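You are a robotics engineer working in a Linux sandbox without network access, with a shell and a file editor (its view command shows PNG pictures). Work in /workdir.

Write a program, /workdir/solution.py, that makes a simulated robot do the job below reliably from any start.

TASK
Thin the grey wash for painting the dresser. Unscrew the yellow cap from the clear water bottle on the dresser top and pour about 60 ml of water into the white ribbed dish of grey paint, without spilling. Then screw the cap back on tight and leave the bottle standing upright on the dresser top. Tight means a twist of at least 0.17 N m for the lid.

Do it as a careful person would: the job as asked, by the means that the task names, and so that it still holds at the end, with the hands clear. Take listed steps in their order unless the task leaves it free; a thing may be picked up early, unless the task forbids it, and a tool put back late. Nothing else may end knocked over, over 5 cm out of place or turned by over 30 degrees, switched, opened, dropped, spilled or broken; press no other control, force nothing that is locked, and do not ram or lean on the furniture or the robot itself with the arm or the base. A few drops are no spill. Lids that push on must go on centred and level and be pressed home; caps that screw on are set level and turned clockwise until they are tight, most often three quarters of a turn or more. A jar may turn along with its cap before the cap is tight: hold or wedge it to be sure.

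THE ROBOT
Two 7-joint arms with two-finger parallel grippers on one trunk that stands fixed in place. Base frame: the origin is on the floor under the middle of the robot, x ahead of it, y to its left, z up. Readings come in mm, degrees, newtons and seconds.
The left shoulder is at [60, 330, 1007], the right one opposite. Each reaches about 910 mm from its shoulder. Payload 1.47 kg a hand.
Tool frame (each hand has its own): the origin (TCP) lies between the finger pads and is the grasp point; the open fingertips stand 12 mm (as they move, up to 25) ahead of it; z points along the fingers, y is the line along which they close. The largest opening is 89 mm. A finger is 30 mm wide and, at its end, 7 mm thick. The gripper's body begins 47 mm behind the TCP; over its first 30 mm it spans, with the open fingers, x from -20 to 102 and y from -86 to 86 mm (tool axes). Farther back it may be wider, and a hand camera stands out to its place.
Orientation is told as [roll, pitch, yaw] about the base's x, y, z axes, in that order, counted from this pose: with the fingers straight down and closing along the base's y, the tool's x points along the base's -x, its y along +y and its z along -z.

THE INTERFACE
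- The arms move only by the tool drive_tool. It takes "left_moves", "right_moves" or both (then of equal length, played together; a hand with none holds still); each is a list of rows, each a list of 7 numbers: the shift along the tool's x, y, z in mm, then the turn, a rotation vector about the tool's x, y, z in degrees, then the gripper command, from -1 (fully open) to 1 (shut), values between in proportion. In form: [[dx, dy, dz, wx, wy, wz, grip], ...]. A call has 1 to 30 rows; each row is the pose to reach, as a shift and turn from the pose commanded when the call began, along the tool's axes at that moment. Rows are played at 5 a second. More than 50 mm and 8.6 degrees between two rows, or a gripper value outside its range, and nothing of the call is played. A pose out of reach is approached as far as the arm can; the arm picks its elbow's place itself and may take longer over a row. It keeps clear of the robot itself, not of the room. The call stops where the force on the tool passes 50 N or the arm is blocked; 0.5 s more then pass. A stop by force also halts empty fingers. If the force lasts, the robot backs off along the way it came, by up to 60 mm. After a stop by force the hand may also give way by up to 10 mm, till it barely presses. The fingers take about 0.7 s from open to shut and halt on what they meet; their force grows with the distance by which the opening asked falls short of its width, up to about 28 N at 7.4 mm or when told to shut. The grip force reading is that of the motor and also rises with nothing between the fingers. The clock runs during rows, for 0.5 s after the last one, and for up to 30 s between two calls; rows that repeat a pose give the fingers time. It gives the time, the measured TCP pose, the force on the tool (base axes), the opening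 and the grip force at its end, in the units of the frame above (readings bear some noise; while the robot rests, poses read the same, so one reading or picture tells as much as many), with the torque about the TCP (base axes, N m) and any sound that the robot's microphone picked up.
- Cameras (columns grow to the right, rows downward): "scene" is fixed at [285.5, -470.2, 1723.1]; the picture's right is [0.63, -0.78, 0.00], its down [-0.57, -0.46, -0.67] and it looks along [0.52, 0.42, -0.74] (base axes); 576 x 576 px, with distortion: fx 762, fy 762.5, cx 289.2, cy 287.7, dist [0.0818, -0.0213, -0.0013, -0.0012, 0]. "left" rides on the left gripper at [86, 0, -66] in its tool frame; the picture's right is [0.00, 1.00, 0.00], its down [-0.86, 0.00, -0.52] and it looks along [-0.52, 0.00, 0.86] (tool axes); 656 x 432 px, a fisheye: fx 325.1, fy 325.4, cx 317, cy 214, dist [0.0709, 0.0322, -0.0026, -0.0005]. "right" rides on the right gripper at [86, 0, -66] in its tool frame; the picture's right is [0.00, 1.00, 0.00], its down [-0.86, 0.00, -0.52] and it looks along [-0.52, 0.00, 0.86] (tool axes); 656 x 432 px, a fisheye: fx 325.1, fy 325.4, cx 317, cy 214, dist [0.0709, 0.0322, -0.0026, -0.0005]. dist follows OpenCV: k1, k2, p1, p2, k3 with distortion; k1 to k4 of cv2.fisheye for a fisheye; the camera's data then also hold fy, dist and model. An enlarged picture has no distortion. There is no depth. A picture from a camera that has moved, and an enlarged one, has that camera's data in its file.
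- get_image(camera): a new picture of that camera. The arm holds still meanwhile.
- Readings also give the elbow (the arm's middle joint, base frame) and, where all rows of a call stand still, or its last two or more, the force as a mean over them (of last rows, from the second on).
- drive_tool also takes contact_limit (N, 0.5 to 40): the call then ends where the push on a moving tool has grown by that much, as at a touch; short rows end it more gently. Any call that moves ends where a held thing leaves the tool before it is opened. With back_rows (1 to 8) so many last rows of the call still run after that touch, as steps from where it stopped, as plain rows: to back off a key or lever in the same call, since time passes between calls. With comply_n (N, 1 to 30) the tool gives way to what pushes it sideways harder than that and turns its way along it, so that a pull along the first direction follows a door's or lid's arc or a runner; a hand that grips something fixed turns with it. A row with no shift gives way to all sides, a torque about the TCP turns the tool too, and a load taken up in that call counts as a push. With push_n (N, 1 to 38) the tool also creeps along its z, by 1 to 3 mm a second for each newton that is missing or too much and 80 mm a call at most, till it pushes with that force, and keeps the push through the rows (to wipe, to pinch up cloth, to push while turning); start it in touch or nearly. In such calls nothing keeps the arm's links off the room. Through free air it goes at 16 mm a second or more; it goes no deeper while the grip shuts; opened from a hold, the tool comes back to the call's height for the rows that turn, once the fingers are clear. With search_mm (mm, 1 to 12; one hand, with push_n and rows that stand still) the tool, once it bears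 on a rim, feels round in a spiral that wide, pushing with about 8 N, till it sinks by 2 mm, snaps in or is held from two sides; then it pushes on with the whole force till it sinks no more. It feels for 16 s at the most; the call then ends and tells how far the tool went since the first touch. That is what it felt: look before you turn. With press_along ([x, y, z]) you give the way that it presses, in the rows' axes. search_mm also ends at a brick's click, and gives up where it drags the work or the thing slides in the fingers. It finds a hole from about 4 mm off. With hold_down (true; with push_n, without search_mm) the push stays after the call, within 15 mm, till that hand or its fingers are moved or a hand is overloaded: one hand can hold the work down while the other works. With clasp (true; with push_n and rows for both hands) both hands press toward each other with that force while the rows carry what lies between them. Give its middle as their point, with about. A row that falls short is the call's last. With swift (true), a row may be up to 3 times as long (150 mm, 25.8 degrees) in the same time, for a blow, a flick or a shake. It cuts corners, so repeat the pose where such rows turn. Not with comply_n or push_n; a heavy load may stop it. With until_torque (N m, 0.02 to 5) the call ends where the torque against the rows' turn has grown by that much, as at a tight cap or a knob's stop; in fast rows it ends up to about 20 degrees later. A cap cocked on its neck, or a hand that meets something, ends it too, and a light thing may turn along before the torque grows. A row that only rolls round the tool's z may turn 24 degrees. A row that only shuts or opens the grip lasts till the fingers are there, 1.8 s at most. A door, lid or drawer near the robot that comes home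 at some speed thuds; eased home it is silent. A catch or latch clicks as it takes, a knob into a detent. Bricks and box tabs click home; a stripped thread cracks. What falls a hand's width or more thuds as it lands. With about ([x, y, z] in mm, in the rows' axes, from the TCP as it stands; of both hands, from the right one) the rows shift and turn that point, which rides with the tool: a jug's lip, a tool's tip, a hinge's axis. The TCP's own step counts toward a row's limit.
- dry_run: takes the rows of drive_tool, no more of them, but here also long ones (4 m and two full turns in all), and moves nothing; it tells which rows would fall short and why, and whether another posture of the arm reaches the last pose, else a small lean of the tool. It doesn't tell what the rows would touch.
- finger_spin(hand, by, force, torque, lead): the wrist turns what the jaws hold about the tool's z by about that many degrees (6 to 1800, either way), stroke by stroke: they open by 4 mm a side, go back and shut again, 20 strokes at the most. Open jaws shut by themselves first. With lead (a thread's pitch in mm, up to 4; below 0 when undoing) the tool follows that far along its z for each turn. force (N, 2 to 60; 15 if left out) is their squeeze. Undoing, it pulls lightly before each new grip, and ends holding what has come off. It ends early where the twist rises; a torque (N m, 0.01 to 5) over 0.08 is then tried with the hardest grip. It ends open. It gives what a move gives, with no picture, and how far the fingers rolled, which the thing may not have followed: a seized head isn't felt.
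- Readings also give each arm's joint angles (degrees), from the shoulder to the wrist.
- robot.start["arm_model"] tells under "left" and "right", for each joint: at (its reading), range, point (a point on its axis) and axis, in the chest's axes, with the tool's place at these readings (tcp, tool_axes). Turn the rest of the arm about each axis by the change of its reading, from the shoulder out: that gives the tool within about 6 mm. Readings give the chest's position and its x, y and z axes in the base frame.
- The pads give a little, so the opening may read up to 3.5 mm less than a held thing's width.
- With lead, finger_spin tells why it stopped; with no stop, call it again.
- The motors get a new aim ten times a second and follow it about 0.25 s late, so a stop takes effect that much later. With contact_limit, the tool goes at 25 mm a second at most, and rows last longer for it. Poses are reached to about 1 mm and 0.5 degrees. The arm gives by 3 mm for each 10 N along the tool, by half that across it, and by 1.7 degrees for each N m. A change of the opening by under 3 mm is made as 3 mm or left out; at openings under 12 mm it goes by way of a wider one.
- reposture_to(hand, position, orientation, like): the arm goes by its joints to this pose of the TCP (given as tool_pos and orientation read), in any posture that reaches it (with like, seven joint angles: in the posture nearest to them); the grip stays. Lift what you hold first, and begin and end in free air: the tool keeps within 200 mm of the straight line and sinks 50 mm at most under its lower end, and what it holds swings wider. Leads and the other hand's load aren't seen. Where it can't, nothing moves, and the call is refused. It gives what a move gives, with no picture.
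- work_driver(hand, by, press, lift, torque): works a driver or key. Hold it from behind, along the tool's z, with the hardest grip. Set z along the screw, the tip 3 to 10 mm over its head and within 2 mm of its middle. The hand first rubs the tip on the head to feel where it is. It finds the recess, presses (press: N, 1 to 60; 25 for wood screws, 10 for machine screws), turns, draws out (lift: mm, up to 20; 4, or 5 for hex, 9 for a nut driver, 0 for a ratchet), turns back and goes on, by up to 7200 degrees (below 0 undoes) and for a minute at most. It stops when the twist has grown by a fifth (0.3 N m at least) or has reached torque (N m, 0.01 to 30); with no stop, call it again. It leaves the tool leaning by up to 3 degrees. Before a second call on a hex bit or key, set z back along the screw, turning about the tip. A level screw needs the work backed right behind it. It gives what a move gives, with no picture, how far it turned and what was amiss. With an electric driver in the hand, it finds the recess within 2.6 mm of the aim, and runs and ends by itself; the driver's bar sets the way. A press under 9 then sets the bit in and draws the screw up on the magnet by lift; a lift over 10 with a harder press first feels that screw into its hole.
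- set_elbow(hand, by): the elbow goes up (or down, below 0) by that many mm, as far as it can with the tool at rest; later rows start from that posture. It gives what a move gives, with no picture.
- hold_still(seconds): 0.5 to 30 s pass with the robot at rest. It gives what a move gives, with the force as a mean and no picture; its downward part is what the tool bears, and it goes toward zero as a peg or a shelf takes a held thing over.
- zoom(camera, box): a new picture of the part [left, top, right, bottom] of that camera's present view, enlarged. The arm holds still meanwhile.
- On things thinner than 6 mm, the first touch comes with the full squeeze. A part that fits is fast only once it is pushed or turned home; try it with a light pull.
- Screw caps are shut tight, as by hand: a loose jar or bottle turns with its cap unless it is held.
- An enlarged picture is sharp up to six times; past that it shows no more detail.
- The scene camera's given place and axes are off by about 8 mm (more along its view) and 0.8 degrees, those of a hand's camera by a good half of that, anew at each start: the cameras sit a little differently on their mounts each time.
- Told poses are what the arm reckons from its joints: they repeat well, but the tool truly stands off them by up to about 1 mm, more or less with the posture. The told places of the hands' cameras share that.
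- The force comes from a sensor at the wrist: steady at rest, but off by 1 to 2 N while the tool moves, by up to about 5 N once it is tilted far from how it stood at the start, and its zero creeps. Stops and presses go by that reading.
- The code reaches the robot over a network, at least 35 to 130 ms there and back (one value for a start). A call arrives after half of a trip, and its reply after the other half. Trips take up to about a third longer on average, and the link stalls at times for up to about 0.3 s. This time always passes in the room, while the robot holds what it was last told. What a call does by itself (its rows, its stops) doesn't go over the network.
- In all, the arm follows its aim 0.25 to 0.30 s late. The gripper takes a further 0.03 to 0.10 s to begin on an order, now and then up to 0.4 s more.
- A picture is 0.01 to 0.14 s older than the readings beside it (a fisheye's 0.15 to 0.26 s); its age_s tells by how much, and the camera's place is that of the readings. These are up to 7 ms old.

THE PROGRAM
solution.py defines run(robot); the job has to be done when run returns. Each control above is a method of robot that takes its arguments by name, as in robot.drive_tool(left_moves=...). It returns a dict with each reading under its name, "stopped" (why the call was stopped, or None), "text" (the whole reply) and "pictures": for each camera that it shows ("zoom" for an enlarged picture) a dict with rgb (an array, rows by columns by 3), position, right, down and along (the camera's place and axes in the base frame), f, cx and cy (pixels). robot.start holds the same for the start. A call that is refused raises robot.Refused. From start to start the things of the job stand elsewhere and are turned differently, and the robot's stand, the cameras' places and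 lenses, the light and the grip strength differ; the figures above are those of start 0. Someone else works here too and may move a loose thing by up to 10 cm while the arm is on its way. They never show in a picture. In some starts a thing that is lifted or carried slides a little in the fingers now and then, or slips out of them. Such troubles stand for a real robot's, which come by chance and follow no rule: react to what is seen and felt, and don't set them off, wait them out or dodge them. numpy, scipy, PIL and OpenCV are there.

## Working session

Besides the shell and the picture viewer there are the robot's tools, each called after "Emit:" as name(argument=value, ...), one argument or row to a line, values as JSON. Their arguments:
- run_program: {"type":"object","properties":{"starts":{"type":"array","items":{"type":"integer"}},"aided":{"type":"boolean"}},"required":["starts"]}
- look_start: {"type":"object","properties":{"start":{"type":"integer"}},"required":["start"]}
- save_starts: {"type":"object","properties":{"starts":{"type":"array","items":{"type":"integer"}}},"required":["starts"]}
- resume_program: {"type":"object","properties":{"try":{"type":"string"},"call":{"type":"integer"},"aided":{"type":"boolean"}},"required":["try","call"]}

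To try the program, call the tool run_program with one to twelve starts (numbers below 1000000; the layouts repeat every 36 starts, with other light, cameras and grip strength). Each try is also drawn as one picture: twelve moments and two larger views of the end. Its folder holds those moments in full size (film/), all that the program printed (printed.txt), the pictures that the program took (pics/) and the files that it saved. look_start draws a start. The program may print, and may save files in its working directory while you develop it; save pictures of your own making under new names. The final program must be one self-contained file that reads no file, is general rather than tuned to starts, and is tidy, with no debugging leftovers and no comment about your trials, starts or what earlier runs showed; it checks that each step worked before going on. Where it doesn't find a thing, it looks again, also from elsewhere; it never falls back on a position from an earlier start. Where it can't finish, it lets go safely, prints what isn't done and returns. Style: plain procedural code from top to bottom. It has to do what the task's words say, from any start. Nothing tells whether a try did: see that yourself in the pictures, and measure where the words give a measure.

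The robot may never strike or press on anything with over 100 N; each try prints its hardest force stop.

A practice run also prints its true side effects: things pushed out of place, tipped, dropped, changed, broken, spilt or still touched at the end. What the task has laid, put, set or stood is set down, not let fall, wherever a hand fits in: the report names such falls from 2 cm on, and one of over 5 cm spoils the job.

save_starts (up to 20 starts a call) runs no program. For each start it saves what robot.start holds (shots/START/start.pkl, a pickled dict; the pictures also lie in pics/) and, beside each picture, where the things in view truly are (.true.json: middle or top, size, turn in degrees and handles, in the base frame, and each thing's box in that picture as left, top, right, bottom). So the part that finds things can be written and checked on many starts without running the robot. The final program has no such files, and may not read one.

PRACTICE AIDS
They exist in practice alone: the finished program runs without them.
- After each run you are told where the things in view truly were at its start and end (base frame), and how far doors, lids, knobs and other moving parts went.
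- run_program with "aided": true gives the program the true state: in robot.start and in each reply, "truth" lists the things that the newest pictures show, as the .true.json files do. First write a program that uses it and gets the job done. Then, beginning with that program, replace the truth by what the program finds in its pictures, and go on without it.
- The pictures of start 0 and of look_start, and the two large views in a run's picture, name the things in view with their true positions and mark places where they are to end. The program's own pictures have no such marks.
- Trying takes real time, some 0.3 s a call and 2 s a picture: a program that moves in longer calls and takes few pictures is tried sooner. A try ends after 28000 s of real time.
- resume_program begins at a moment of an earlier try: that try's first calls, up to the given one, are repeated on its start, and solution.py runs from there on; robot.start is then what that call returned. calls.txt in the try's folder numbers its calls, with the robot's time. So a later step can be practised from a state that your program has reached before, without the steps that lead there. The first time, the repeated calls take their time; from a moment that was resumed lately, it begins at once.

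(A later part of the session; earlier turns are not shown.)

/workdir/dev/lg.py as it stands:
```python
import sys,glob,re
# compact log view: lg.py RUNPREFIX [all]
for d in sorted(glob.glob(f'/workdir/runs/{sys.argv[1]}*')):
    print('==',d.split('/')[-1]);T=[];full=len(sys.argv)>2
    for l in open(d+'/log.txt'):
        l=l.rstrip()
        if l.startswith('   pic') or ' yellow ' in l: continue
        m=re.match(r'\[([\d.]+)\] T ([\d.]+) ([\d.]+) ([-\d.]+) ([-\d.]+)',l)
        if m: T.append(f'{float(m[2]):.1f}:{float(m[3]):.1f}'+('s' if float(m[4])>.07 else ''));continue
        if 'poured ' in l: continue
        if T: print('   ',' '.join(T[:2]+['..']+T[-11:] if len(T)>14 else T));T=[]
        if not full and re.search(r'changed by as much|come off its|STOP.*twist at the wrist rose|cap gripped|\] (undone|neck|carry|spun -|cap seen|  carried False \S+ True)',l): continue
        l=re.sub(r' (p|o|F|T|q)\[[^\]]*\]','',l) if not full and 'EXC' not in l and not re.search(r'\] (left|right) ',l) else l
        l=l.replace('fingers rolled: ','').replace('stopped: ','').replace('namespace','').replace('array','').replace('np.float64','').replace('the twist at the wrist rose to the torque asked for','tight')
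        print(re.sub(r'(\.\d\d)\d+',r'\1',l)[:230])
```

```bash
cd /workdir/dev; sed -i "s/|  carried False \\\\S+ True)/)|carried False \\\\S+ True|dish now None|down at -?[01]\\\\.|\\\\] dish \\\\[/" lg.py; sed -i 's/T\[:2\]+\[.\.\..\]+T\[-11:\] if len(T)>14/T[:2]+[".."]+T[-4:] if len(T)>7/' lg.py; python lg.py 015 | cut -c1-170
```

```text
== 015_start1
[1.2] plan left 508.0 [820.8 -17.4] [642.1  15.2] (cost=212.94, grasp=-50, pour=-55, place=([ 583., -120.]), heading=-70)
    56.0:30.0s 64.0:30.1s .. 82.6:22.1 82.6:20.9 68.6:20.3s 56.0:20.6s
[163.4] POURED 55.4
[203.6] cap slide [-1.7 -0.   1.6]
[209.5] touch True 1.78 w30.8
[235.2] spun 720 0.60 w46.0 261.0 | strokes: 3 | tight
== 015_start3
[1.2] plan left 464.0 [721.4 -73. ] [ 704.  -220.1] (cost=179.18, grasp=-55, pour=-60, place=([ 559., -200.]), heading=-70)
[25.1]   TRUE SLIDE 24 drive_tool water bottle [-9.5 -0.7 -1.   0. ] -> [-24.8   0.1  -1.    0. ] w 62.7 z 127
[28.2]   carried True 3.62 False 60.0
    56.0:30.6s 64.0:31.0s .. 70.0:30.9s 71.2:30.9s 72.4:30.5s 73.6:30.4s
[143.7] SLID [-2.9  1.1 -2.7]
    74.8:30.7s 76.0:30.7s .. 85.0:22.5 85.0:21.1 71.0:21.3s 56.0:21.8s
[170.2] POURED 51.9
    81.0:20.7s 81.5:20.9s .. 85.0:19.6s 85.5:18.8s 71.5:19.9s 56.0:20.4s
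[191.6] POURED 60.0
[191.6]   TRUE SLIDE 172 drive_tool water bottle [-8.  -0.   0.5  0. ] -> [-10.9  -0.9  -0.8   1. ] w 58.9 z 146
[206.8] down at 2.0 58.9 3.27
[235.4] cap slide [-2.3  0.   3.8]
[243.8] touch True 5.75 w30.8
[250.9]   TRUE SLIDE 213 finger_spin lid [ 3.2 -0.   1.1 15. ] -> [0.6 0.2 4.  0. ] w 47.9 z 204
[290.3] spun 720 0.20 w47.9 558.0 | strokes: 5 | tight
== 015_start4
[1.6] plan right 508.0 [558.6 106.5] [587.1 -24. ] (cost=(245.60), grasp=60, pour=60, place=([558.6, 106.5]), heading=60)
[60.3]   TRUE SLIDE 36 drive_tool lid [0.4 0.6 3.4 0. ] -> [0.6 0.5 1.  0. ] w 31.2 z 229
[73.5]   TRUE SLIDE 50 drive_tool water bottle [-8.5 -0.1  2.3  0. ] -> [-12.4  -0.5   1.3   0. ] w 58.8 z 129
[76.7] SLID [-3.5  0.5 -3. ]
    56.0:32.3s 64.0:31.7s .. 83.8:22.6 84.4:21.7 70.4:21.4s 56.0:22.0s
[116.0] POURED 60.8
[121.8]   TRUE SLIDE 115 drive_tool water bottle [-12.4  -0.5   1.3   0. ] -> [-14.6   0.1   1.1   2. ] w 58.8 z 129
[130.8] down at 7.0 58.8 2.27
[134.2] down at 7.0 58.8 1.54
[137.6] down at 7.0 58.8 1.55
[156.0]   TRUE SLIDE 140 drive_tool lid [0.6 0.5 1.  0. ] -> [ 1.  -0.3 -2.   0. ] w 30.8 z 253
[163.4] cap slide [-0.9 -0.  -2. ]
[171.6] touch True 0.36 w30.8
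[178.4]   TRUE SLIDE 157 finger_spin lid [2.3 0.4 3.9 0. ] -> [-0.8  0.4  3.8  0. ] w 46.0 z 204
[196.5] spun 720 0.39 w46.0 261.0 | strokes: 3 | tight
== 015_start5
[1.3] plan left 452.0 [680.8 -65.4] [543.1 -19.9] (cost=(275.56), grasp=-55, pour=-65, place=([ 507., -180.]), heading=-70)
    56.0:30.8s 64.0:30.6s .. 85.6:20.9 85.6:20.0 71.6:20.1s 56.0:20.7s
[157.0] POURED 59.4
[198.1] cap slide [-0.9  0.   1.2]
[205.9] touch True 8.55 w31.2
[221.9] cap slide [-1.8 -0.   2.7]
[229.7] touch True 7.01 w31.2
[245.6] cap slide [-1.5 -0.   2.1]
[253.3] touch True 7.88 w31.2
[269.2] cap slide [-1.5  0.   2.1]
[277.0] touch True 7.79 w31.2
[278.2] EXC Trouble('the cap could not be screwed on') ['recap']
[279.8] left p[ 509.2 -179.   973.3] o[-145.    89.7  -34.8] F[-0.8, 0.9, 0.4] T[0.04, 0.02, 0.06] w60.8 q[  25   24   16  116  142   53 -162]
[279.8] right p[ 509.9 -188.3 1116.1] o[  0.1   0.1 -11.9] F[0.4, -0.1, 0.5] T[0.01, 0.06, 0.01] w31.2 q[  12    0    6   93    0   88 -151]
== 015_start6
[2.0] plan left 460.0 [580.6 388.8] [536.1 154.8] (cost=338.52, grasp=-50, pour=-70, place=([535.,   0.]), heading=-60)
[20.8]   STOP 21 drive_tool stopped in row 10 (left hand): the held thing left the tool; the commanded pose is now the measured one
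[20.8]   TRUE SLIDE 21 drive_tool water bottle [-8.7  0.4  7.8  0. ] -> [-76.7   0.6  12.7   0. ] w 33.9 z 184
[25.7]   carried True 3.54 True 33.9
[28.3] down at 67.70 33.9 3.54
[42.2]   TRUE SLIDE 38 drive_tool water bottle [-8.2 -0.1  7.8  0. ] -> [-24.2   0.4   8.9   0. ] w 58.8 z 188
[69.2] down at 16.39 58.8 3.66
[131.8]   TRUE SLIDE 78 drive_tool lid [-1.1  0.8  3.9  0. ] -> [-2.   1.2  1.3  1. ] w 31.2 z 254
[136.1]   TRUE SLIDE 82 drive_tool water bottle [-8.6  0.2  8.3  0. ] -> [-20.6   0.5  11.6   1. ] w 59.1 z 125
[139.1]   TRUE SLIDE 84 drive_tool water bottle [-20.6   0.5  11.6   1. ] -> [-24.3   0.2  11.7   2. ] w 59.1 z 125
[147.6] SLID [-16.8  -0.9  -1.6]
[147.6]   TRUE SLIDE 88 drive_tool water bottle [-24.3   0.2  11.7   2. ] -> [-29.5  -0.8  12.6   0. ] w 59.1 z 130
[150.9] SLID [-22.   -0.3  -1.5]
    56.0:30.6s 64.0:30.4s .. 85.6:21.0 86.2:20.2 72.8:19.2s 56.0:19.8s
[191.6] POURED 63.6
[209.0] down at 21.5 59.1 2.84
[233.2] cap slide [-2.3  0.  -1.9]
[240.7] touch True 0.95 w31.2
[247.0]   TRUE SLIDE 189 finger_spin lid [1.4 0.2 4.1 0. ] -> [-1.2  0.3  3.9  0. ] w 47.1 z 204
[264.7] spun 720 0.0 w47.1 260.0 | strokes: 3 | tight
== 015_start7
[2.0] plan right 416.0 [500.9 381.9] [724.5  16.3] (cost=184.02, grasp=75, pour=50, place=([611., 120.]), heading=70)
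[23.1]   TRUE SLIDE 21 drive_tool water bottle [-8.3 -0.4  1.   0. ] -> [-22.6  -0.5   2.    3. ] w 58.8 z 126
[26.0]   carried False -1.24 False 58.8
    56.0:31.4s 64.0:31.0s .. 71.2:30.3s 72.4:30.2s 73.6:30.1s 74.8:30.0s
[139.8]   TRUE SLIDE 106 drive_tool water bottle [-8.8 -0.4  1.   1. ] -> [-12.5  -0.3  -0.4  -0. ] w 58.8 z 97
[140.7] SLID [-3.2  0.9 -4.2]
    76.0:30.0s 77.2:30.0s .. 85.0:22.4 85.6:20.9 71.6:21.8s 56.0:22.6s
[165.6] POURED 51.5
    81.6:21.6s 82.1:21.4s .. 85.1:21.4s 85.6:20.0s 71.6:21.2s 56.0:22.0s
[184.8] POURED 55.1
[196.8] down at 3.39 58.8 2.68
[220.8]   TRUE SLIDE 191 drive_tool lid [-1.1 -0.3  3.9  0. ] -> [-0.3  0.   0.3  0. ] w 30.8 z 253
[224.9] cap slide [-0.2 -0.  -3.2]
[232.6] touch True 3.24 w30.8
[257.8] spun 720 -0.5 w46.0 260.0 | strokes: 3 | tight
== 015_start8
[1.7] plan right 460.0 [584.8 188. ] [774.5 -50.1] (cost=147.81, grasp=70, pour=50, place=([584.8, 188. ]), heading=70)
    56.0:30.6s 64.0:30.5s .. 85.0:21.9 85.6:20.5 71.6:20.3s 56.0:20.7s
[126.5] POURED 58.1
[172.1] cap slide [-0.5  0.   0.3]
[179.7] touch True 2.20 w31.2
[197.6] spun 720 -0.79 w47.2 261.0 | strokes: 3 | tight
== 015_start9
[1.4] plan right 456.0 [707.6 136.7] [ 738.  -241.7] (cost=210.57, grasp=55, pour=50, place=([551.,   0.]), heading=70)
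    56.0:30.2s 64.0:29.9s .. 85.0:22.8s 85.6:21.4s 71.6:20.9s 56.0:21.2s
[158.9] POURED 53.4
[206.3] cap slide [ 0.4 -0.  -0.2]
[215.0] touch True 2.79 w31.0
[232.7] spun 720 -0.20 w45.7 260.0 | strokes: 3 | tight
```

```bash
cd /workdir/dev; ls; cat build.sh; cat p1_move.py; cat dbg.py
```

```text
build.sh
cam.py
d1.py
d2.py
d3.py
d4.py
d5.py
d6.py
d7.py
dbg.py
e1.py
e2.py
e3.py
e4.py
e5.py
e6.py
g1.py
k1.py
kin.py
lg.py
lib0.py
mk.sh
mont.py
o1.py
o2.py
off.py
p1_move.py
p2_plan.py
p3_see.py
p4_job.py
t1.py
t2.py
t3.py
vp.py
#!/bin/bash
# build.sh [final] [extra.py]
cd /workdir/dev
if [ "$1" = final ]; then cat p1_move.py p2_plan.py p3_see.py p4_job.py | grep -v '^ *#D ' > ../solution.py
else cat p1_move.py p2_plan.py p3_see.py p4_job.py dbg.py $2 | sed 's/#D //' > ../solution.py; fi
python -m py_compile ../solution.py; rm -rf ../__pycache__; wc -l ../solution.py
"""Thin the grey wash: uncap the water bottle, pour 60 ml into the dish, cap the bottle again.

One hand (the holder) takes the bottle from the side and pours by rolling its wrist; the other
(the capper) works the cap from above. The amount is read from the level in the dish.
Lengths are in mm and angles in degrees. A pose is a pair (position, axes as columns).
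"""
import time
import warnings
from types import SimpleNamespace

import cv2
import numpy as np
from scipy import ndimage
from scipy.optimize import least_squares
from scipy.spatial.transform import Rotation

WANTED_ML = 60.0
TIGHT_NM = 0.35

DRESSER_HEIGHT = 863.0
DRESSER_DEPTH = 455.0
BOTTLE_RADIUS = 32.0
BOTTLE_HEIGHT = 203.0
MOUTH_RADIUS = 11.0
GRIP_HEIGHT = 110.0
CAP_MIDDLE = 199.5
RING_MIDDLE = 189.0
DISH_RADIUS = 50.0
DISH_HEIGHT = 50.0
DISH_INNER_RADIUS = 44.0
ML_PER_MM = 5.9
SHADOW_DEPTH = 0.9
CHECK_TILT = 56.0
STOP_LAG = 0.7
THREAD_LEAD = 3.0

HANDS = ("left", "right")
SIDE = {"left": 1, "right": -1}
OTHER = {"left": "right", "right": "left"}
OPEN, SHUT = -1.0, 1.0
UP = np.array([0.0, 0.0, 1.0])
FINGERS_DOWN = np.diag([-1.0, 1.0, -1.0])

job = SimpleNamespace()


class Trouble(Exception):
    """A step did not work and cannot be put right."""


# ---------------------------------------------------------------- poses and moves

def turn(axis, degrees):
    return Rotation.from_rotvec(np.multiply.outer(np.radians(degrees), axis)).as_matrix()


def axes_of(orientation):
    return Rotation.from_euler("xyz", orientation, degrees=True).as_matrix() @ FINGERS_DOWN


def turn_between(first, second):
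    """Rotation vector from one set of axes to another, in the first one's axes."""
    return np.degrees(Rotation.from_matrix(first.T @ second).as_rotvec())


def level_axes(heading):
    """Fingers level and pointing along the heading, with the camera on top."""
    return turn(UP, heading) @ np.array([[0.0, 0, 1], [0, -1, 0], [1, 0, 0]])


def down_axes(yaw):
    return turn(UP, yaw) @ FINGERS_DOWN


def heading_of(axes):
    return float(np.degrees(np.arctan2(axes[1, 2], axes[0, 2])))


def above(place, height):
    """The point at this height over a place on the dresser top."""
    return np.array([place[0], place[1], job.top + height])


def flat_distance(a, b):
    return float(np.hypot(a[0] - b[0], a[1] - b[1]))


def grip_for(opening):
    return 1.0 - 2.0 * opening / 89.0


def reading(hand, name):
    return np.array(job.reply[f"{hand}_{name}"], float)


def pose_of(hand):
    return reading(hand, "tool_pos"), axes_of(reading(hand, "orientation"))


def resync(hand):
    job.aim[hand] = pose_of(hand)


def line(start, end, step=30.0, swing=7.0):
    """Evenly spaced poses from one pose (left out) to another."""
    spin = turn_between(start[1], end[1])
    count = int(max(1, np.ceil(np.linalg.norm(end[0] - start[0]) / step), np.ceil(np.linalg.norm(spin) / swing)))
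    return [(start[0] + (end[0] - start[0]) * share, start[1] @ turn(spin, share))
            for share in np.arange(1, count + 1) / count]


def follow(paths, **options):
    """Drive each hand through its list of poses. Returns why the robot stopped, or None."""
    length = max(len(poses) for poses in paths.values())
    for first in range(0, length, 30):
        moves, ends = {}, {}
        for hand, poses in paths.items():
            position, axes = job.aim[hand]
            part = (poses + poses[-1:] * (length - len(poses)))[first:first + 30]
            moves[hand + "_moves"] = [[*(axes.T @ (p - position)).tolist(), *turn_between(axes, a).tolist(),
                                       float(job.grip[hand])] for p, a in part]
            ends[hand] = part[-1]
        job.reply = job.robot.drive_tool(**moves, **options)
        job.aim.update(ends)
        if job.reply["stopped"] or "push_n" in options:
            for hand in paths:
                resync(hand)
        if job.reply["stopped"]:
            return job.reply["stopped"]
    return None


def move(hand, position=None, axes=None, step=30.0, swing=7.0, rest=0, **options):
    start = job.aim[hand]
    end = (start[0] if position is None else np.array(position, float), start[1] if axes is None else axes)
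    return follow({hand: line(start, end, step, swing) + [end] * rest}, **options)


def travel(hand, poses):
    """Follow a path through free air, and check that the hand got to its end."""
    stopped = follow({hand: poses})
    if stopped:
        raise Trouble(f"the {hand} hand was stopped on its way ({stopped})")
    position, axes = pose_of(hand)
    if np.linalg.norm(position - poses[-1][0]) > 6 or np.linalg.norm(turn_between(axes, poses[-1][1])) > 4:
        resync(hand)
        raise Trouble(f"the {hand} hand did not reach its place")


def go(hand, position=None, axes=None, step=30.0, swing=7.0):
    start = job.aim[hand]
    end = (start[0] if position is None else np.array(position, float), start[1] if axes is None else axes)
    travel(hand, line(start, end, step, swing))


def settle(hand, position, axes):
    """Go to a pose in free air and take out what error remains."""
    go(hand, position, axes)
    for _ in range(2):
        wait(0.5)
        now, now_axes = pose_of(hand)
        if np.linalg.norm(now - position) < 0.5 and np.linalg.norm(turn_between(now_axes, axes)) < 0.35:
            return
        resync(hand)
        go(hand, position, axes)


def roll(hand, degrees, swing=20.0, **options):
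    """Turn the hand about its own z."""
    position, axes = job.aim[hand]
    count = int(max(1, np.ceil(abs(degrees) / swing)))
    for part in np.array_split(np.arange(1, count + 1), int(np.ceil(abs(degrees) / 150 + 0.01))):
        stopped = follow({hand: [(position, axes @ turn(UP, degrees * k / count)) for k in part]}, **options)
        if stopped:
            return stopped
    return None


def set_grip(hand, grip):
    job.grip[hand] = grip
    move(hand, rest=1)
    return float(reading(hand, "width"))


def wait(seconds):
    job.reply = job.robot.hold_still(seconds=seconds)


def load_on(hand):
    """The weight that the hand bears at rest."""
    wait(0.6)
    return float(-reading(hand, "mean force")[2])


def reposture(hand, position, axes, joints):
    with warnings.catch_warnings():
        warnings.simplefilter("ignore")
        orientation = Rotation.from_matrix(axes @ FINGERS_DOWN).as_euler("xyz", degrees=True)
    job.reply = job.robot.reposture_to(hand=hand, position=[float(v) for v in position],
                                       orientation=orientation.tolist(), like=[float(v) for v in joints])
    job.aim[hand] = (np.array(position, float), axes)
    if job.reply["stopped"] or np.linalg.norm(pose_of(hand)[0] - position) > 6:
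        resync(hand)
        raise Trouble(f"the {hand} arm could not change its posture")




np.set_printoptions(precision=1, suppress=True, linewidth=220)
LOG = open("log.txt", "w")


def note(*a):
    print(f"[{job.reply.get('clock')}]", *a, file=LOG, flush=True)


def state(h):
    r = job.reply
    return f"p{np.array(r[h+'_tool_pos'])} o{np.array(r[h+'_orientation'])} F{r[h+'_force']} T{r[h+'_wrist_torque']} w{r[h+'_width']} q{np.round(r[h+'_joint angles']).astype(int)}"


def tail():
    return " | ".join(l for l in job.reply["text"].split("\n") if not l.startswith(("left_", "right_", "chest", "clock")) and "joints allow" not in l)


class Spy:
    def __init__(self, robot):
        self.robot, self.start, self.Refused, self.n = robot, robot.start, robot.Refused, 0
        self.rel, self.at = {}, {}

    def __getattr__(self, name):
        def call(**k):
            r = getattr(self.robot, name)(**k)
            self.n += 1
            if r.get("stopped"):
                note("  STOP", self.n, name, r["stopped"][:110])
            for l in r["text"].split("\n"):
                if "sound" in l.lower() or "short" in l.lower() or "heard" in l.lower():
                    note("  TEXT", self.n, l[:160])
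            if name != "get_image" and r.get("truth") and hasattr(job, "holder"):
                t = {x["name"]: x for x in r["truth"]}
                for n, h, lo in (("water bottle", job.holder, 20), ("lid", job.capper, 5)):
                    if n in t and job.grip[h] > 0.9 and k.get(h + "_moves", [[1]])[-1][-1] > 0.9:
                        A = axes_of(r[h + "_orientation"])
                        rel = np.append(A.T @ (np.array(t[n]["centre"]) - r[h + "_tool_pos"]), t[n]["tilt"] - (job.tilt if lo == 20 else 0))
                        old = self.rel.get(n)
                        if old is not None and np.abs(rel - old).max() > 2.2:
                            note("  TRUE SLIDE", self.n, name, n, old, "->", rel, "w", r[h + "_width"], "z", round(r[h + "_tool_pos"][2] - 863))
                        if old is None or np.abs(rel - old).max() > 2.2:
                            self.rel[n] = rel
                    elif job.grip[h] < 0.9:
                        self.rel.pop(n, None)
                for n in ("paint dish", "paint brush") + (("water bottle",) if job.grip[job.holder] < -0.9 else ()):
                    if n in t:
                        if n in self.at and flat_distance(self.at[n], t[n]["centre"]) > 4:
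                            note("  TRUE MOVED", self.n, n, self.at[n], t[n]["centre"], "tcp", r[job.holder + "_tool_pos"])
                        self.at[n] = t[n]["centre"]
                if job.grip[job.holder] > -0.9:
                    self.at.pop("water bottle", None)
            if name == "get_image":
                t = {x["name"]: x for x in r.get("truth") or []}
                print("   pic", self.n, k["camera"], *[f"{n[:7]} {t[n]['centre']} t{t[n]['tilt']}" for n in ("water bottle", "lid", "paint dish") if n in t], file=LOG, flush=True)
            return r
        return call


def debug_start(robot):
    job.robot = Spy(robot)


_run = run


def run(robot):
    try:
        _run(robot)
    except Exception as e:
        import traceback
        note("EXC", repr(e), [f.name for f in traceback.extract_tb(e.__traceback__)][2:])
        print("EXC", repr(e))
        job.reply = robot.hold_still(seconds=1)
        for h in HANDS:
            note(h, state(h))
        for c in ("left", "right", "scene"):
            picture(c)
```

```bash
cd /workdir/dev; cat p2_plan.py
```

```text
# ---------------------------------------------------------------- reach and clearance

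UPPER_ARM = (52.5, 293.0)
FOREARM = (-77.5, 342.5)
WRIST_OFFSET = 76.0
HAND_LENGTH = 247.0
APPROACH = ((185, 130), (30, 130), (30, 60), (30, 0))
HOVER = CAP_MIDDLE + 54
HAND_BALLS = np.array([
    [0, 45, 5, 16], [0, -45, 5, 16], [0, 50, -25, 18], [0, -50, -25, 18], [0, 64, -58, 16], [0, -64, -58, 16],
    [0, 22, -75, 30], [0, -22, -75, 30], [0, 14, -120, 40], [0, -14, -120, 40], [-38, 0, -100, 24],
    [88, 0, -82, 22], [0, 0, -170, 42], [0, 0, -215, 44], [0, 0, -250, 46]], float)


def unit(vectors):
    return vectors / (np.linalg.norm(vectors, axis=-1, keepdims=True) + 1e-9)


def dot(a, b):
    return (a * b).sum(-1)


def posture(hand, poses):
    """The elbow-up postures for a list of poses.

    Gives the joint angles, the margin to the nearest joint limit, and balls that cover arm and hand.
    """
    positions, axes = np.array([p for p, _ in poses]), np.array([a for _, a in poses])
    shoulder = job.shoulder[hand]
    along = axes[:, :, 2]
    upper, fore = np.hypot(*UPPER_ARM), np.hypot(*FOREARM)
    upper_lean, fore_lean = np.arctan2(*UPPER_ARM), np.arctan2(*FOREARM)
    wrist = positions - HAND_LENGTH * along + 30 * UP
    for _ in range(14):
        reach = wrist - shoulder
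        swing = np.arctan2(reach[:, 1], reach[:, 0])
        out = np.stack([np.cos(swing), np.sin(swing), 0 * swing], -1)
        stretch = (dot(reach, reach) - upper ** 2 - fore ** 2) / (2 * upper * fore)
        bend = np.arccos(np.clip(stretch, -1, 1))
        lean = np.arctan2(dot(reach, out), reach[:, 2]) - np.arctan2(fore * np.sin(bend), upper + fore * np.cos(bend))
        slope = lean + bend - fore_lean
        forearm = np.sin(slope)[:, None] * out + np.cos(slope)[:, None] * UP
        offset = unit(forearm - dot(forearm, along)[:, None] * along)
        miss = positions - HAND_LENGTH * along - WRIST_OFFSET * offset - wrist
        wrist = wrist + 0.7 * miss
    normal, hinge = np.cross(UP, out), unit(np.cross(forearm, along))
    joints = np.degrees(np.stack([
        swing, lean - upper_lean, 0 * swing, bend + upper_lean - fore_lean,
        np.arctan2(dot(np.cross(normal, hinge), forearm), dot(normal, hinge)),
        np.arccos(np.clip(dot(forearm, along), -1, 1)),
        np.arctan2(dot(np.cross(offset, axes[:, :, 0]), along), dot(offset, axes[:, :, 0]))], -1))
    joints[:, ::2] *= -SIDE[hand]
    margin = np.min([joints[:, 3] - 34, 170 - joints[:, 3], 174 - abs(joints[:, 4]), joints[:, 5] - 12,
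                     175 - joints[:, 5], 174 - abs(joints[:, 6])], 0)
    margin[np.linalg.norm(miss, axis=1) > 3] = -50
    elbow = shoulder + upper * (np.sin(lean)[:, None] * out + np.cos(lean)[:, None] * UP)
    bone = wrist - FOREARM[1] * forearm
    centres = [(shoulder + elbow) / 2, elbow] + [bone + share * (wrist - bone) for share in (0, 0.25, 0.5, 0.75, 1)]
    centres = np.concatenate([np.stack(centres, 1),
                              positions[:, None] + np.einsum("nij,mj->nmi", axes, HAND_BALLS[:, :3])], 1)
    return SimpleNamespace(joints=joints, margin=margin, centres=centres,
                           radii=np.r_[70, 80, 65, 55, 55, 58, 64, HAND_BALLS[:, 3]])


def gap_to_post(centres, radii, place, radius, height):
    out = np.hypot(centres[..., 0] - place[0], centres[..., 1] - place[1]) - radius
    over = centres[..., 2] - job.top - height
    return float((np.hypot(np.maximum(out, 0), np.maximum(over, 0)) - radii).min())


def gap_to_room(centres, radii):
    """The least distance to the dresser top, the wall, and the things that stand at both its ends."""
    x, y, z = centres[..., 0] - job.front, centres[..., 1], centres[..., 2] - job.top

    def corner(*outside):
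        return np.sqrt(sum(np.maximum(distance, 0) ** 2 for distance in outside))

    return float((np.min([corner(-x, z), DRESSER_DEPTH + 10 - x,
                          corner(290 - x, job.left_end - y, z - 340),
                          corner(225 - x, job.left_end + 110 - y, z - 340),
                          corner(295 - x, y - job.right_end, z - 95),
                          corner(170 - x, y - job.right_end + 170, z - 260)], 0) - radii).min())


def gap_between(one, other):
    apart = np.linalg.norm(one.centres.reshape(-1, 1, len(one.radii), 1, 3)
                           - other.centres.reshape(1, -1, 1, len(other.radii), 3), axis=-1)
    return float((apart - one.radii[:, None] - other.radii).min())


def bare_within(place):
    """How far around a place the dresser top is bare."""
    i = np.clip(round((place[0] - job.map.x) / job.map.cell), 0, job.map.free.shape[0] - 1)
    j = np.clip(round((place[1] - job.map.y) / job.map.cell), 0, job.map.free.shape[1] - 1)
    return float(job.map.free[i, j])


def ease(hand, poses):
    """How freely a hand can hold the bottle at these poses: below zero it cannot."""
    arm = posture(hand, poses)
    if arm.joints[:, 4].min() < 0:
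        return -99.0
    gap = min(gap_to_room(arm.centres, arm.radii),
              gap_to_post(arm.centres, arm.radii, job.dish, DISH_RADIUS, DISH_HEIGHT))
    return float(min(arm.margin.min(), gap - 2))


def side_pose(place, heading, lift=0.0, back=0.0):
    axes = level_axes(heading)
    return above(place, GRIP_HEIGHT + lift) - back * axes[:, 2], axes


def headings(hand):
    """A hand comes from its own side, which leaves the middle to the other one."""
    return [-SIDE[hand] * angle for angle in range(10, 101, 5)]


def best_of(options, enough=18.0):
    """From (ease, cost, choice): the cheapest choice, where ease short of enough counts as a cost."""
    rated = [(cost + 6 * max(0.0, enough - free), free, choice) for free, cost, choice in options if free > 0]
    return min(rated, key=lambda item: item[0]) if rated else None


def plan_grasp(hand, place):
    options = []
    for heading in headings(hand):
        poses = [side_pose(place, heading, lift, back) for lift, back in APPROACH + ((0, 0), (0, 60), (70, 0))]
        options.append((ease(hand, poses), 0.3 * abs(abs(heading) - 50), heading))
    return best_of(options)


def pour_pose(hand, heading, tilt, lip=None):
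    """The pose that holds the bottle at this tilt: low over the dresser, its lip moving in over the dish."""
    level = level_axes(heading)
    way = -SIDE[hand] * level[:, 1]
    axes = level @ turn(UP, -SIDE[hand] * tilt)
    lip = np.array([BOTTLE_HEIGHT - GRIP_HEIGHT, -SIDE[hand] * MOUTH_RADIUS, 0]) if lip is None else lip
    sine, cosine = np.sin(np.radians(tilt)), np.cos(np.radians(tilt))
    foot = BOTTLE_HEIGHT * cosine + (BOTTLE_RADIUS - MOUTH_RADIUS) * sine
    knuckle = (lip[0] + 16) * cosine + (78 - MOUTH_RADIUS) * sine
    height = max(foot + 26, knuckle + 20, DISH_HEIGHT + 38)
    short = 8 + 115 * max(0.0, 1 - tilt / 58) ** 1.3
    return above(job.dish, height) - short * way - axes @ lip, axes


def plan_pour(hand):
    options = []
    for heading in headings(hand):
        poses = [pour_pose(hand, heading, tilt) for tilt in (0, 20, 40, 60, 75, 95)]
        body = np.array([p + a[:, 0] * along for p, a in poses for along in (-85, -30, 30)])
        off_edge = float(np.clip(job.front + 45 - poses[0][0][0], 0, 45))
        options.append((min(ease(hand, poses), gap_to_room(body, 30.0) + 8),
                        0.3 * abs(abs(heading) - 50) + off_edge, heading))
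    return best_of(options)


def plan_carry(hand, start, end):
    """A path for the upright bottle from one pose to another, as low as what lies under it allows."""
    track = line(start, end, step=14, swing=4)
    lift = 15.0 if min(bare_within(p) for p, _ in track) > BOTTLE_RADIUS + 8 else 32.0
    if min(flat_distance(p, job.dish) for p, _ in track) < BOTTLE_RADIUS + DISH_RADIUS + 18:
        lift = DISH_HEIGHT + 28
    for lift in (lift, DISH_HEIGHT + 28):
        poses = [(above(p, GRIP_HEIGHT + lift + job.slid), axes) for p, axes in [start] + track]
        free = ease(hand, poses[::2] + poses[-1:])
        if free > 4:
            break
    return free, lift, poses


def bearing(start, end):
    return float(np.degrees(np.arctan2(end[1] - start[1], end[0] - start[0])))


def cap_pose(hand, place, height, spin):
    """The capper upright over a place, its wrist turned clockwise by spin from the middle of its range."""
    return above(place, height), down_axes(bearing(job.shoulder[hand], place) + 180 - spin)


def spin_of(hand):
    position, axes = job.aim[hand]
    return (bearing(job.shoulder[hand], position) - bearing((0, 0), axes[:, 0]) + 180) % 360 - 180


def plan_work(hand, start, pour_heading):
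    """A place to stand the bottle where the other hand reaches the cap, and the holder's heading there."""
    pour_start = pour_pose(hand, pour_heading, 0)
    places = [np.array([x, y]) for x in job.front + np.arange(55, 200, 20) for y in range(-300, 341, 20)]
    places = [place for place in places if bare_within(place) > BOTTLE_RADIUS + 14
              and flat_distance(place, job.dish) > BOTTLE_RADIUS + DISH_RADIUS + 35] + [start[0][:2]]
    reach = posture(OTHER[hand], [cap_pose(OTHER[hand], place, HOVER, 0) for place in places]).margin

    def detour(place):
        way = flat_distance(place, start[0])
        return (0.2 * (way + 2 * flat_distance(place, pour_start[0])) + 25 * (way > 1)
                + max(0.0, job.front + 75 - place[0]))

    options = []
    for place, margin in sorted(zip(places, reach), key=lambda item: detour(item[0]) + 6 * max(0, 18 - item[1])):
        if margin < 4:
            continue
        capper = posture(OTHER[hand], [cap_pose(OTHER[hand], place, CAP_MIDDLE + 8, 0)])
        capper.centres, capper.radii = capper.centres[:, :7], capper.radii[:7]
        rated = []
        for heading in headings(hand)[::2] + [heading_of(start[1])]:
            poses = [side_pose(place, heading), side_pose(place, heading, back=90)]
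            free = min(ease(hand, poses), gap_between(posture(hand, poses[:1]), capper) - 30)
            rated.append((free, 0.2 * (abs(heading - heading_of(start[1])) + abs(heading - pour_heading)), heading))
        best = best_of(rated)
        if best:
            pose = side_pose(place, best[2])
            there, back = plan_carry(hand, start, pose), plan_carry(hand, pose, pour_start)
            options.append((min(best[1], margin, there[0] + 6, back[0] + 6),
                            detour(place) + 0.4 * (there[1] + back[1]), (place, best[2])))
        if sum(free > 0 for free, _, _ in options) >= 14:
            break
    return best_of(options)


def plan_job(hand):
    """Grasp, work place and pour for this hand as the holder, with their cost; None if it can't do all."""
    grasp, pour = plan_grasp(hand, job.bottle), plan_pour(hand)
    work = grasp and pour and plan_work(hand, side_pose(job.bottle, grasp[2]), pour[2])
    return work and SimpleNamespace(cost=grasp[0] + work[0] + pour[0], grasp=grasp[2], pour=pour[2],
                                    place=work[2][0], heading=work[2][1])


def plan_parking(hand, holder_poses):
    """The nearest place over the dresser where the capper is clear of the holder's path."""
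    holder = posture(OTHER[hand], holder_poses)
    bottle = SimpleNamespace(radii=np.array([34.0, 34, 34, 30, 18]), centres=np.array(
        [[p + a[:, 0] * along for along in (-80, -35, 10, 45, 80)] for p, a in holder_poses]))
    position = job.aim[hand][0]
    places = [above((x, y), HOVER + rise) for x in job.front + np.arange(40, 260, 35) for y in range(-420, 421, 35)
              for rise in (0, 60, 130)]
    places = [position] + sorted(places, key=lambda p: flat_distance(p, position) + 2.5 * abs(p[2] - position[2])
                                 + 1.5 * max(0.0, job.front + 100 - p[0]))
    for place in places:
        facing_dish = (bearing(job.shoulder[hand], place) - bearing(job.dish, place) + 180) % 360 - 180
        spin = float(np.clip(facing_dish, -150, 150))
        arm = posture(hand, [cap_pose(hand, place, place[2] - job.top, spin)])
        if (arm.joints[0, 3] > 42 and gap_to_room(arm.centres, arm.radii) > 30
                and min(gap_between(arm, holder), gap_between(arm, bottle)) > 45):
            return place, spin
    raise Trouble("there is no room to hold the cap out of the way")
```

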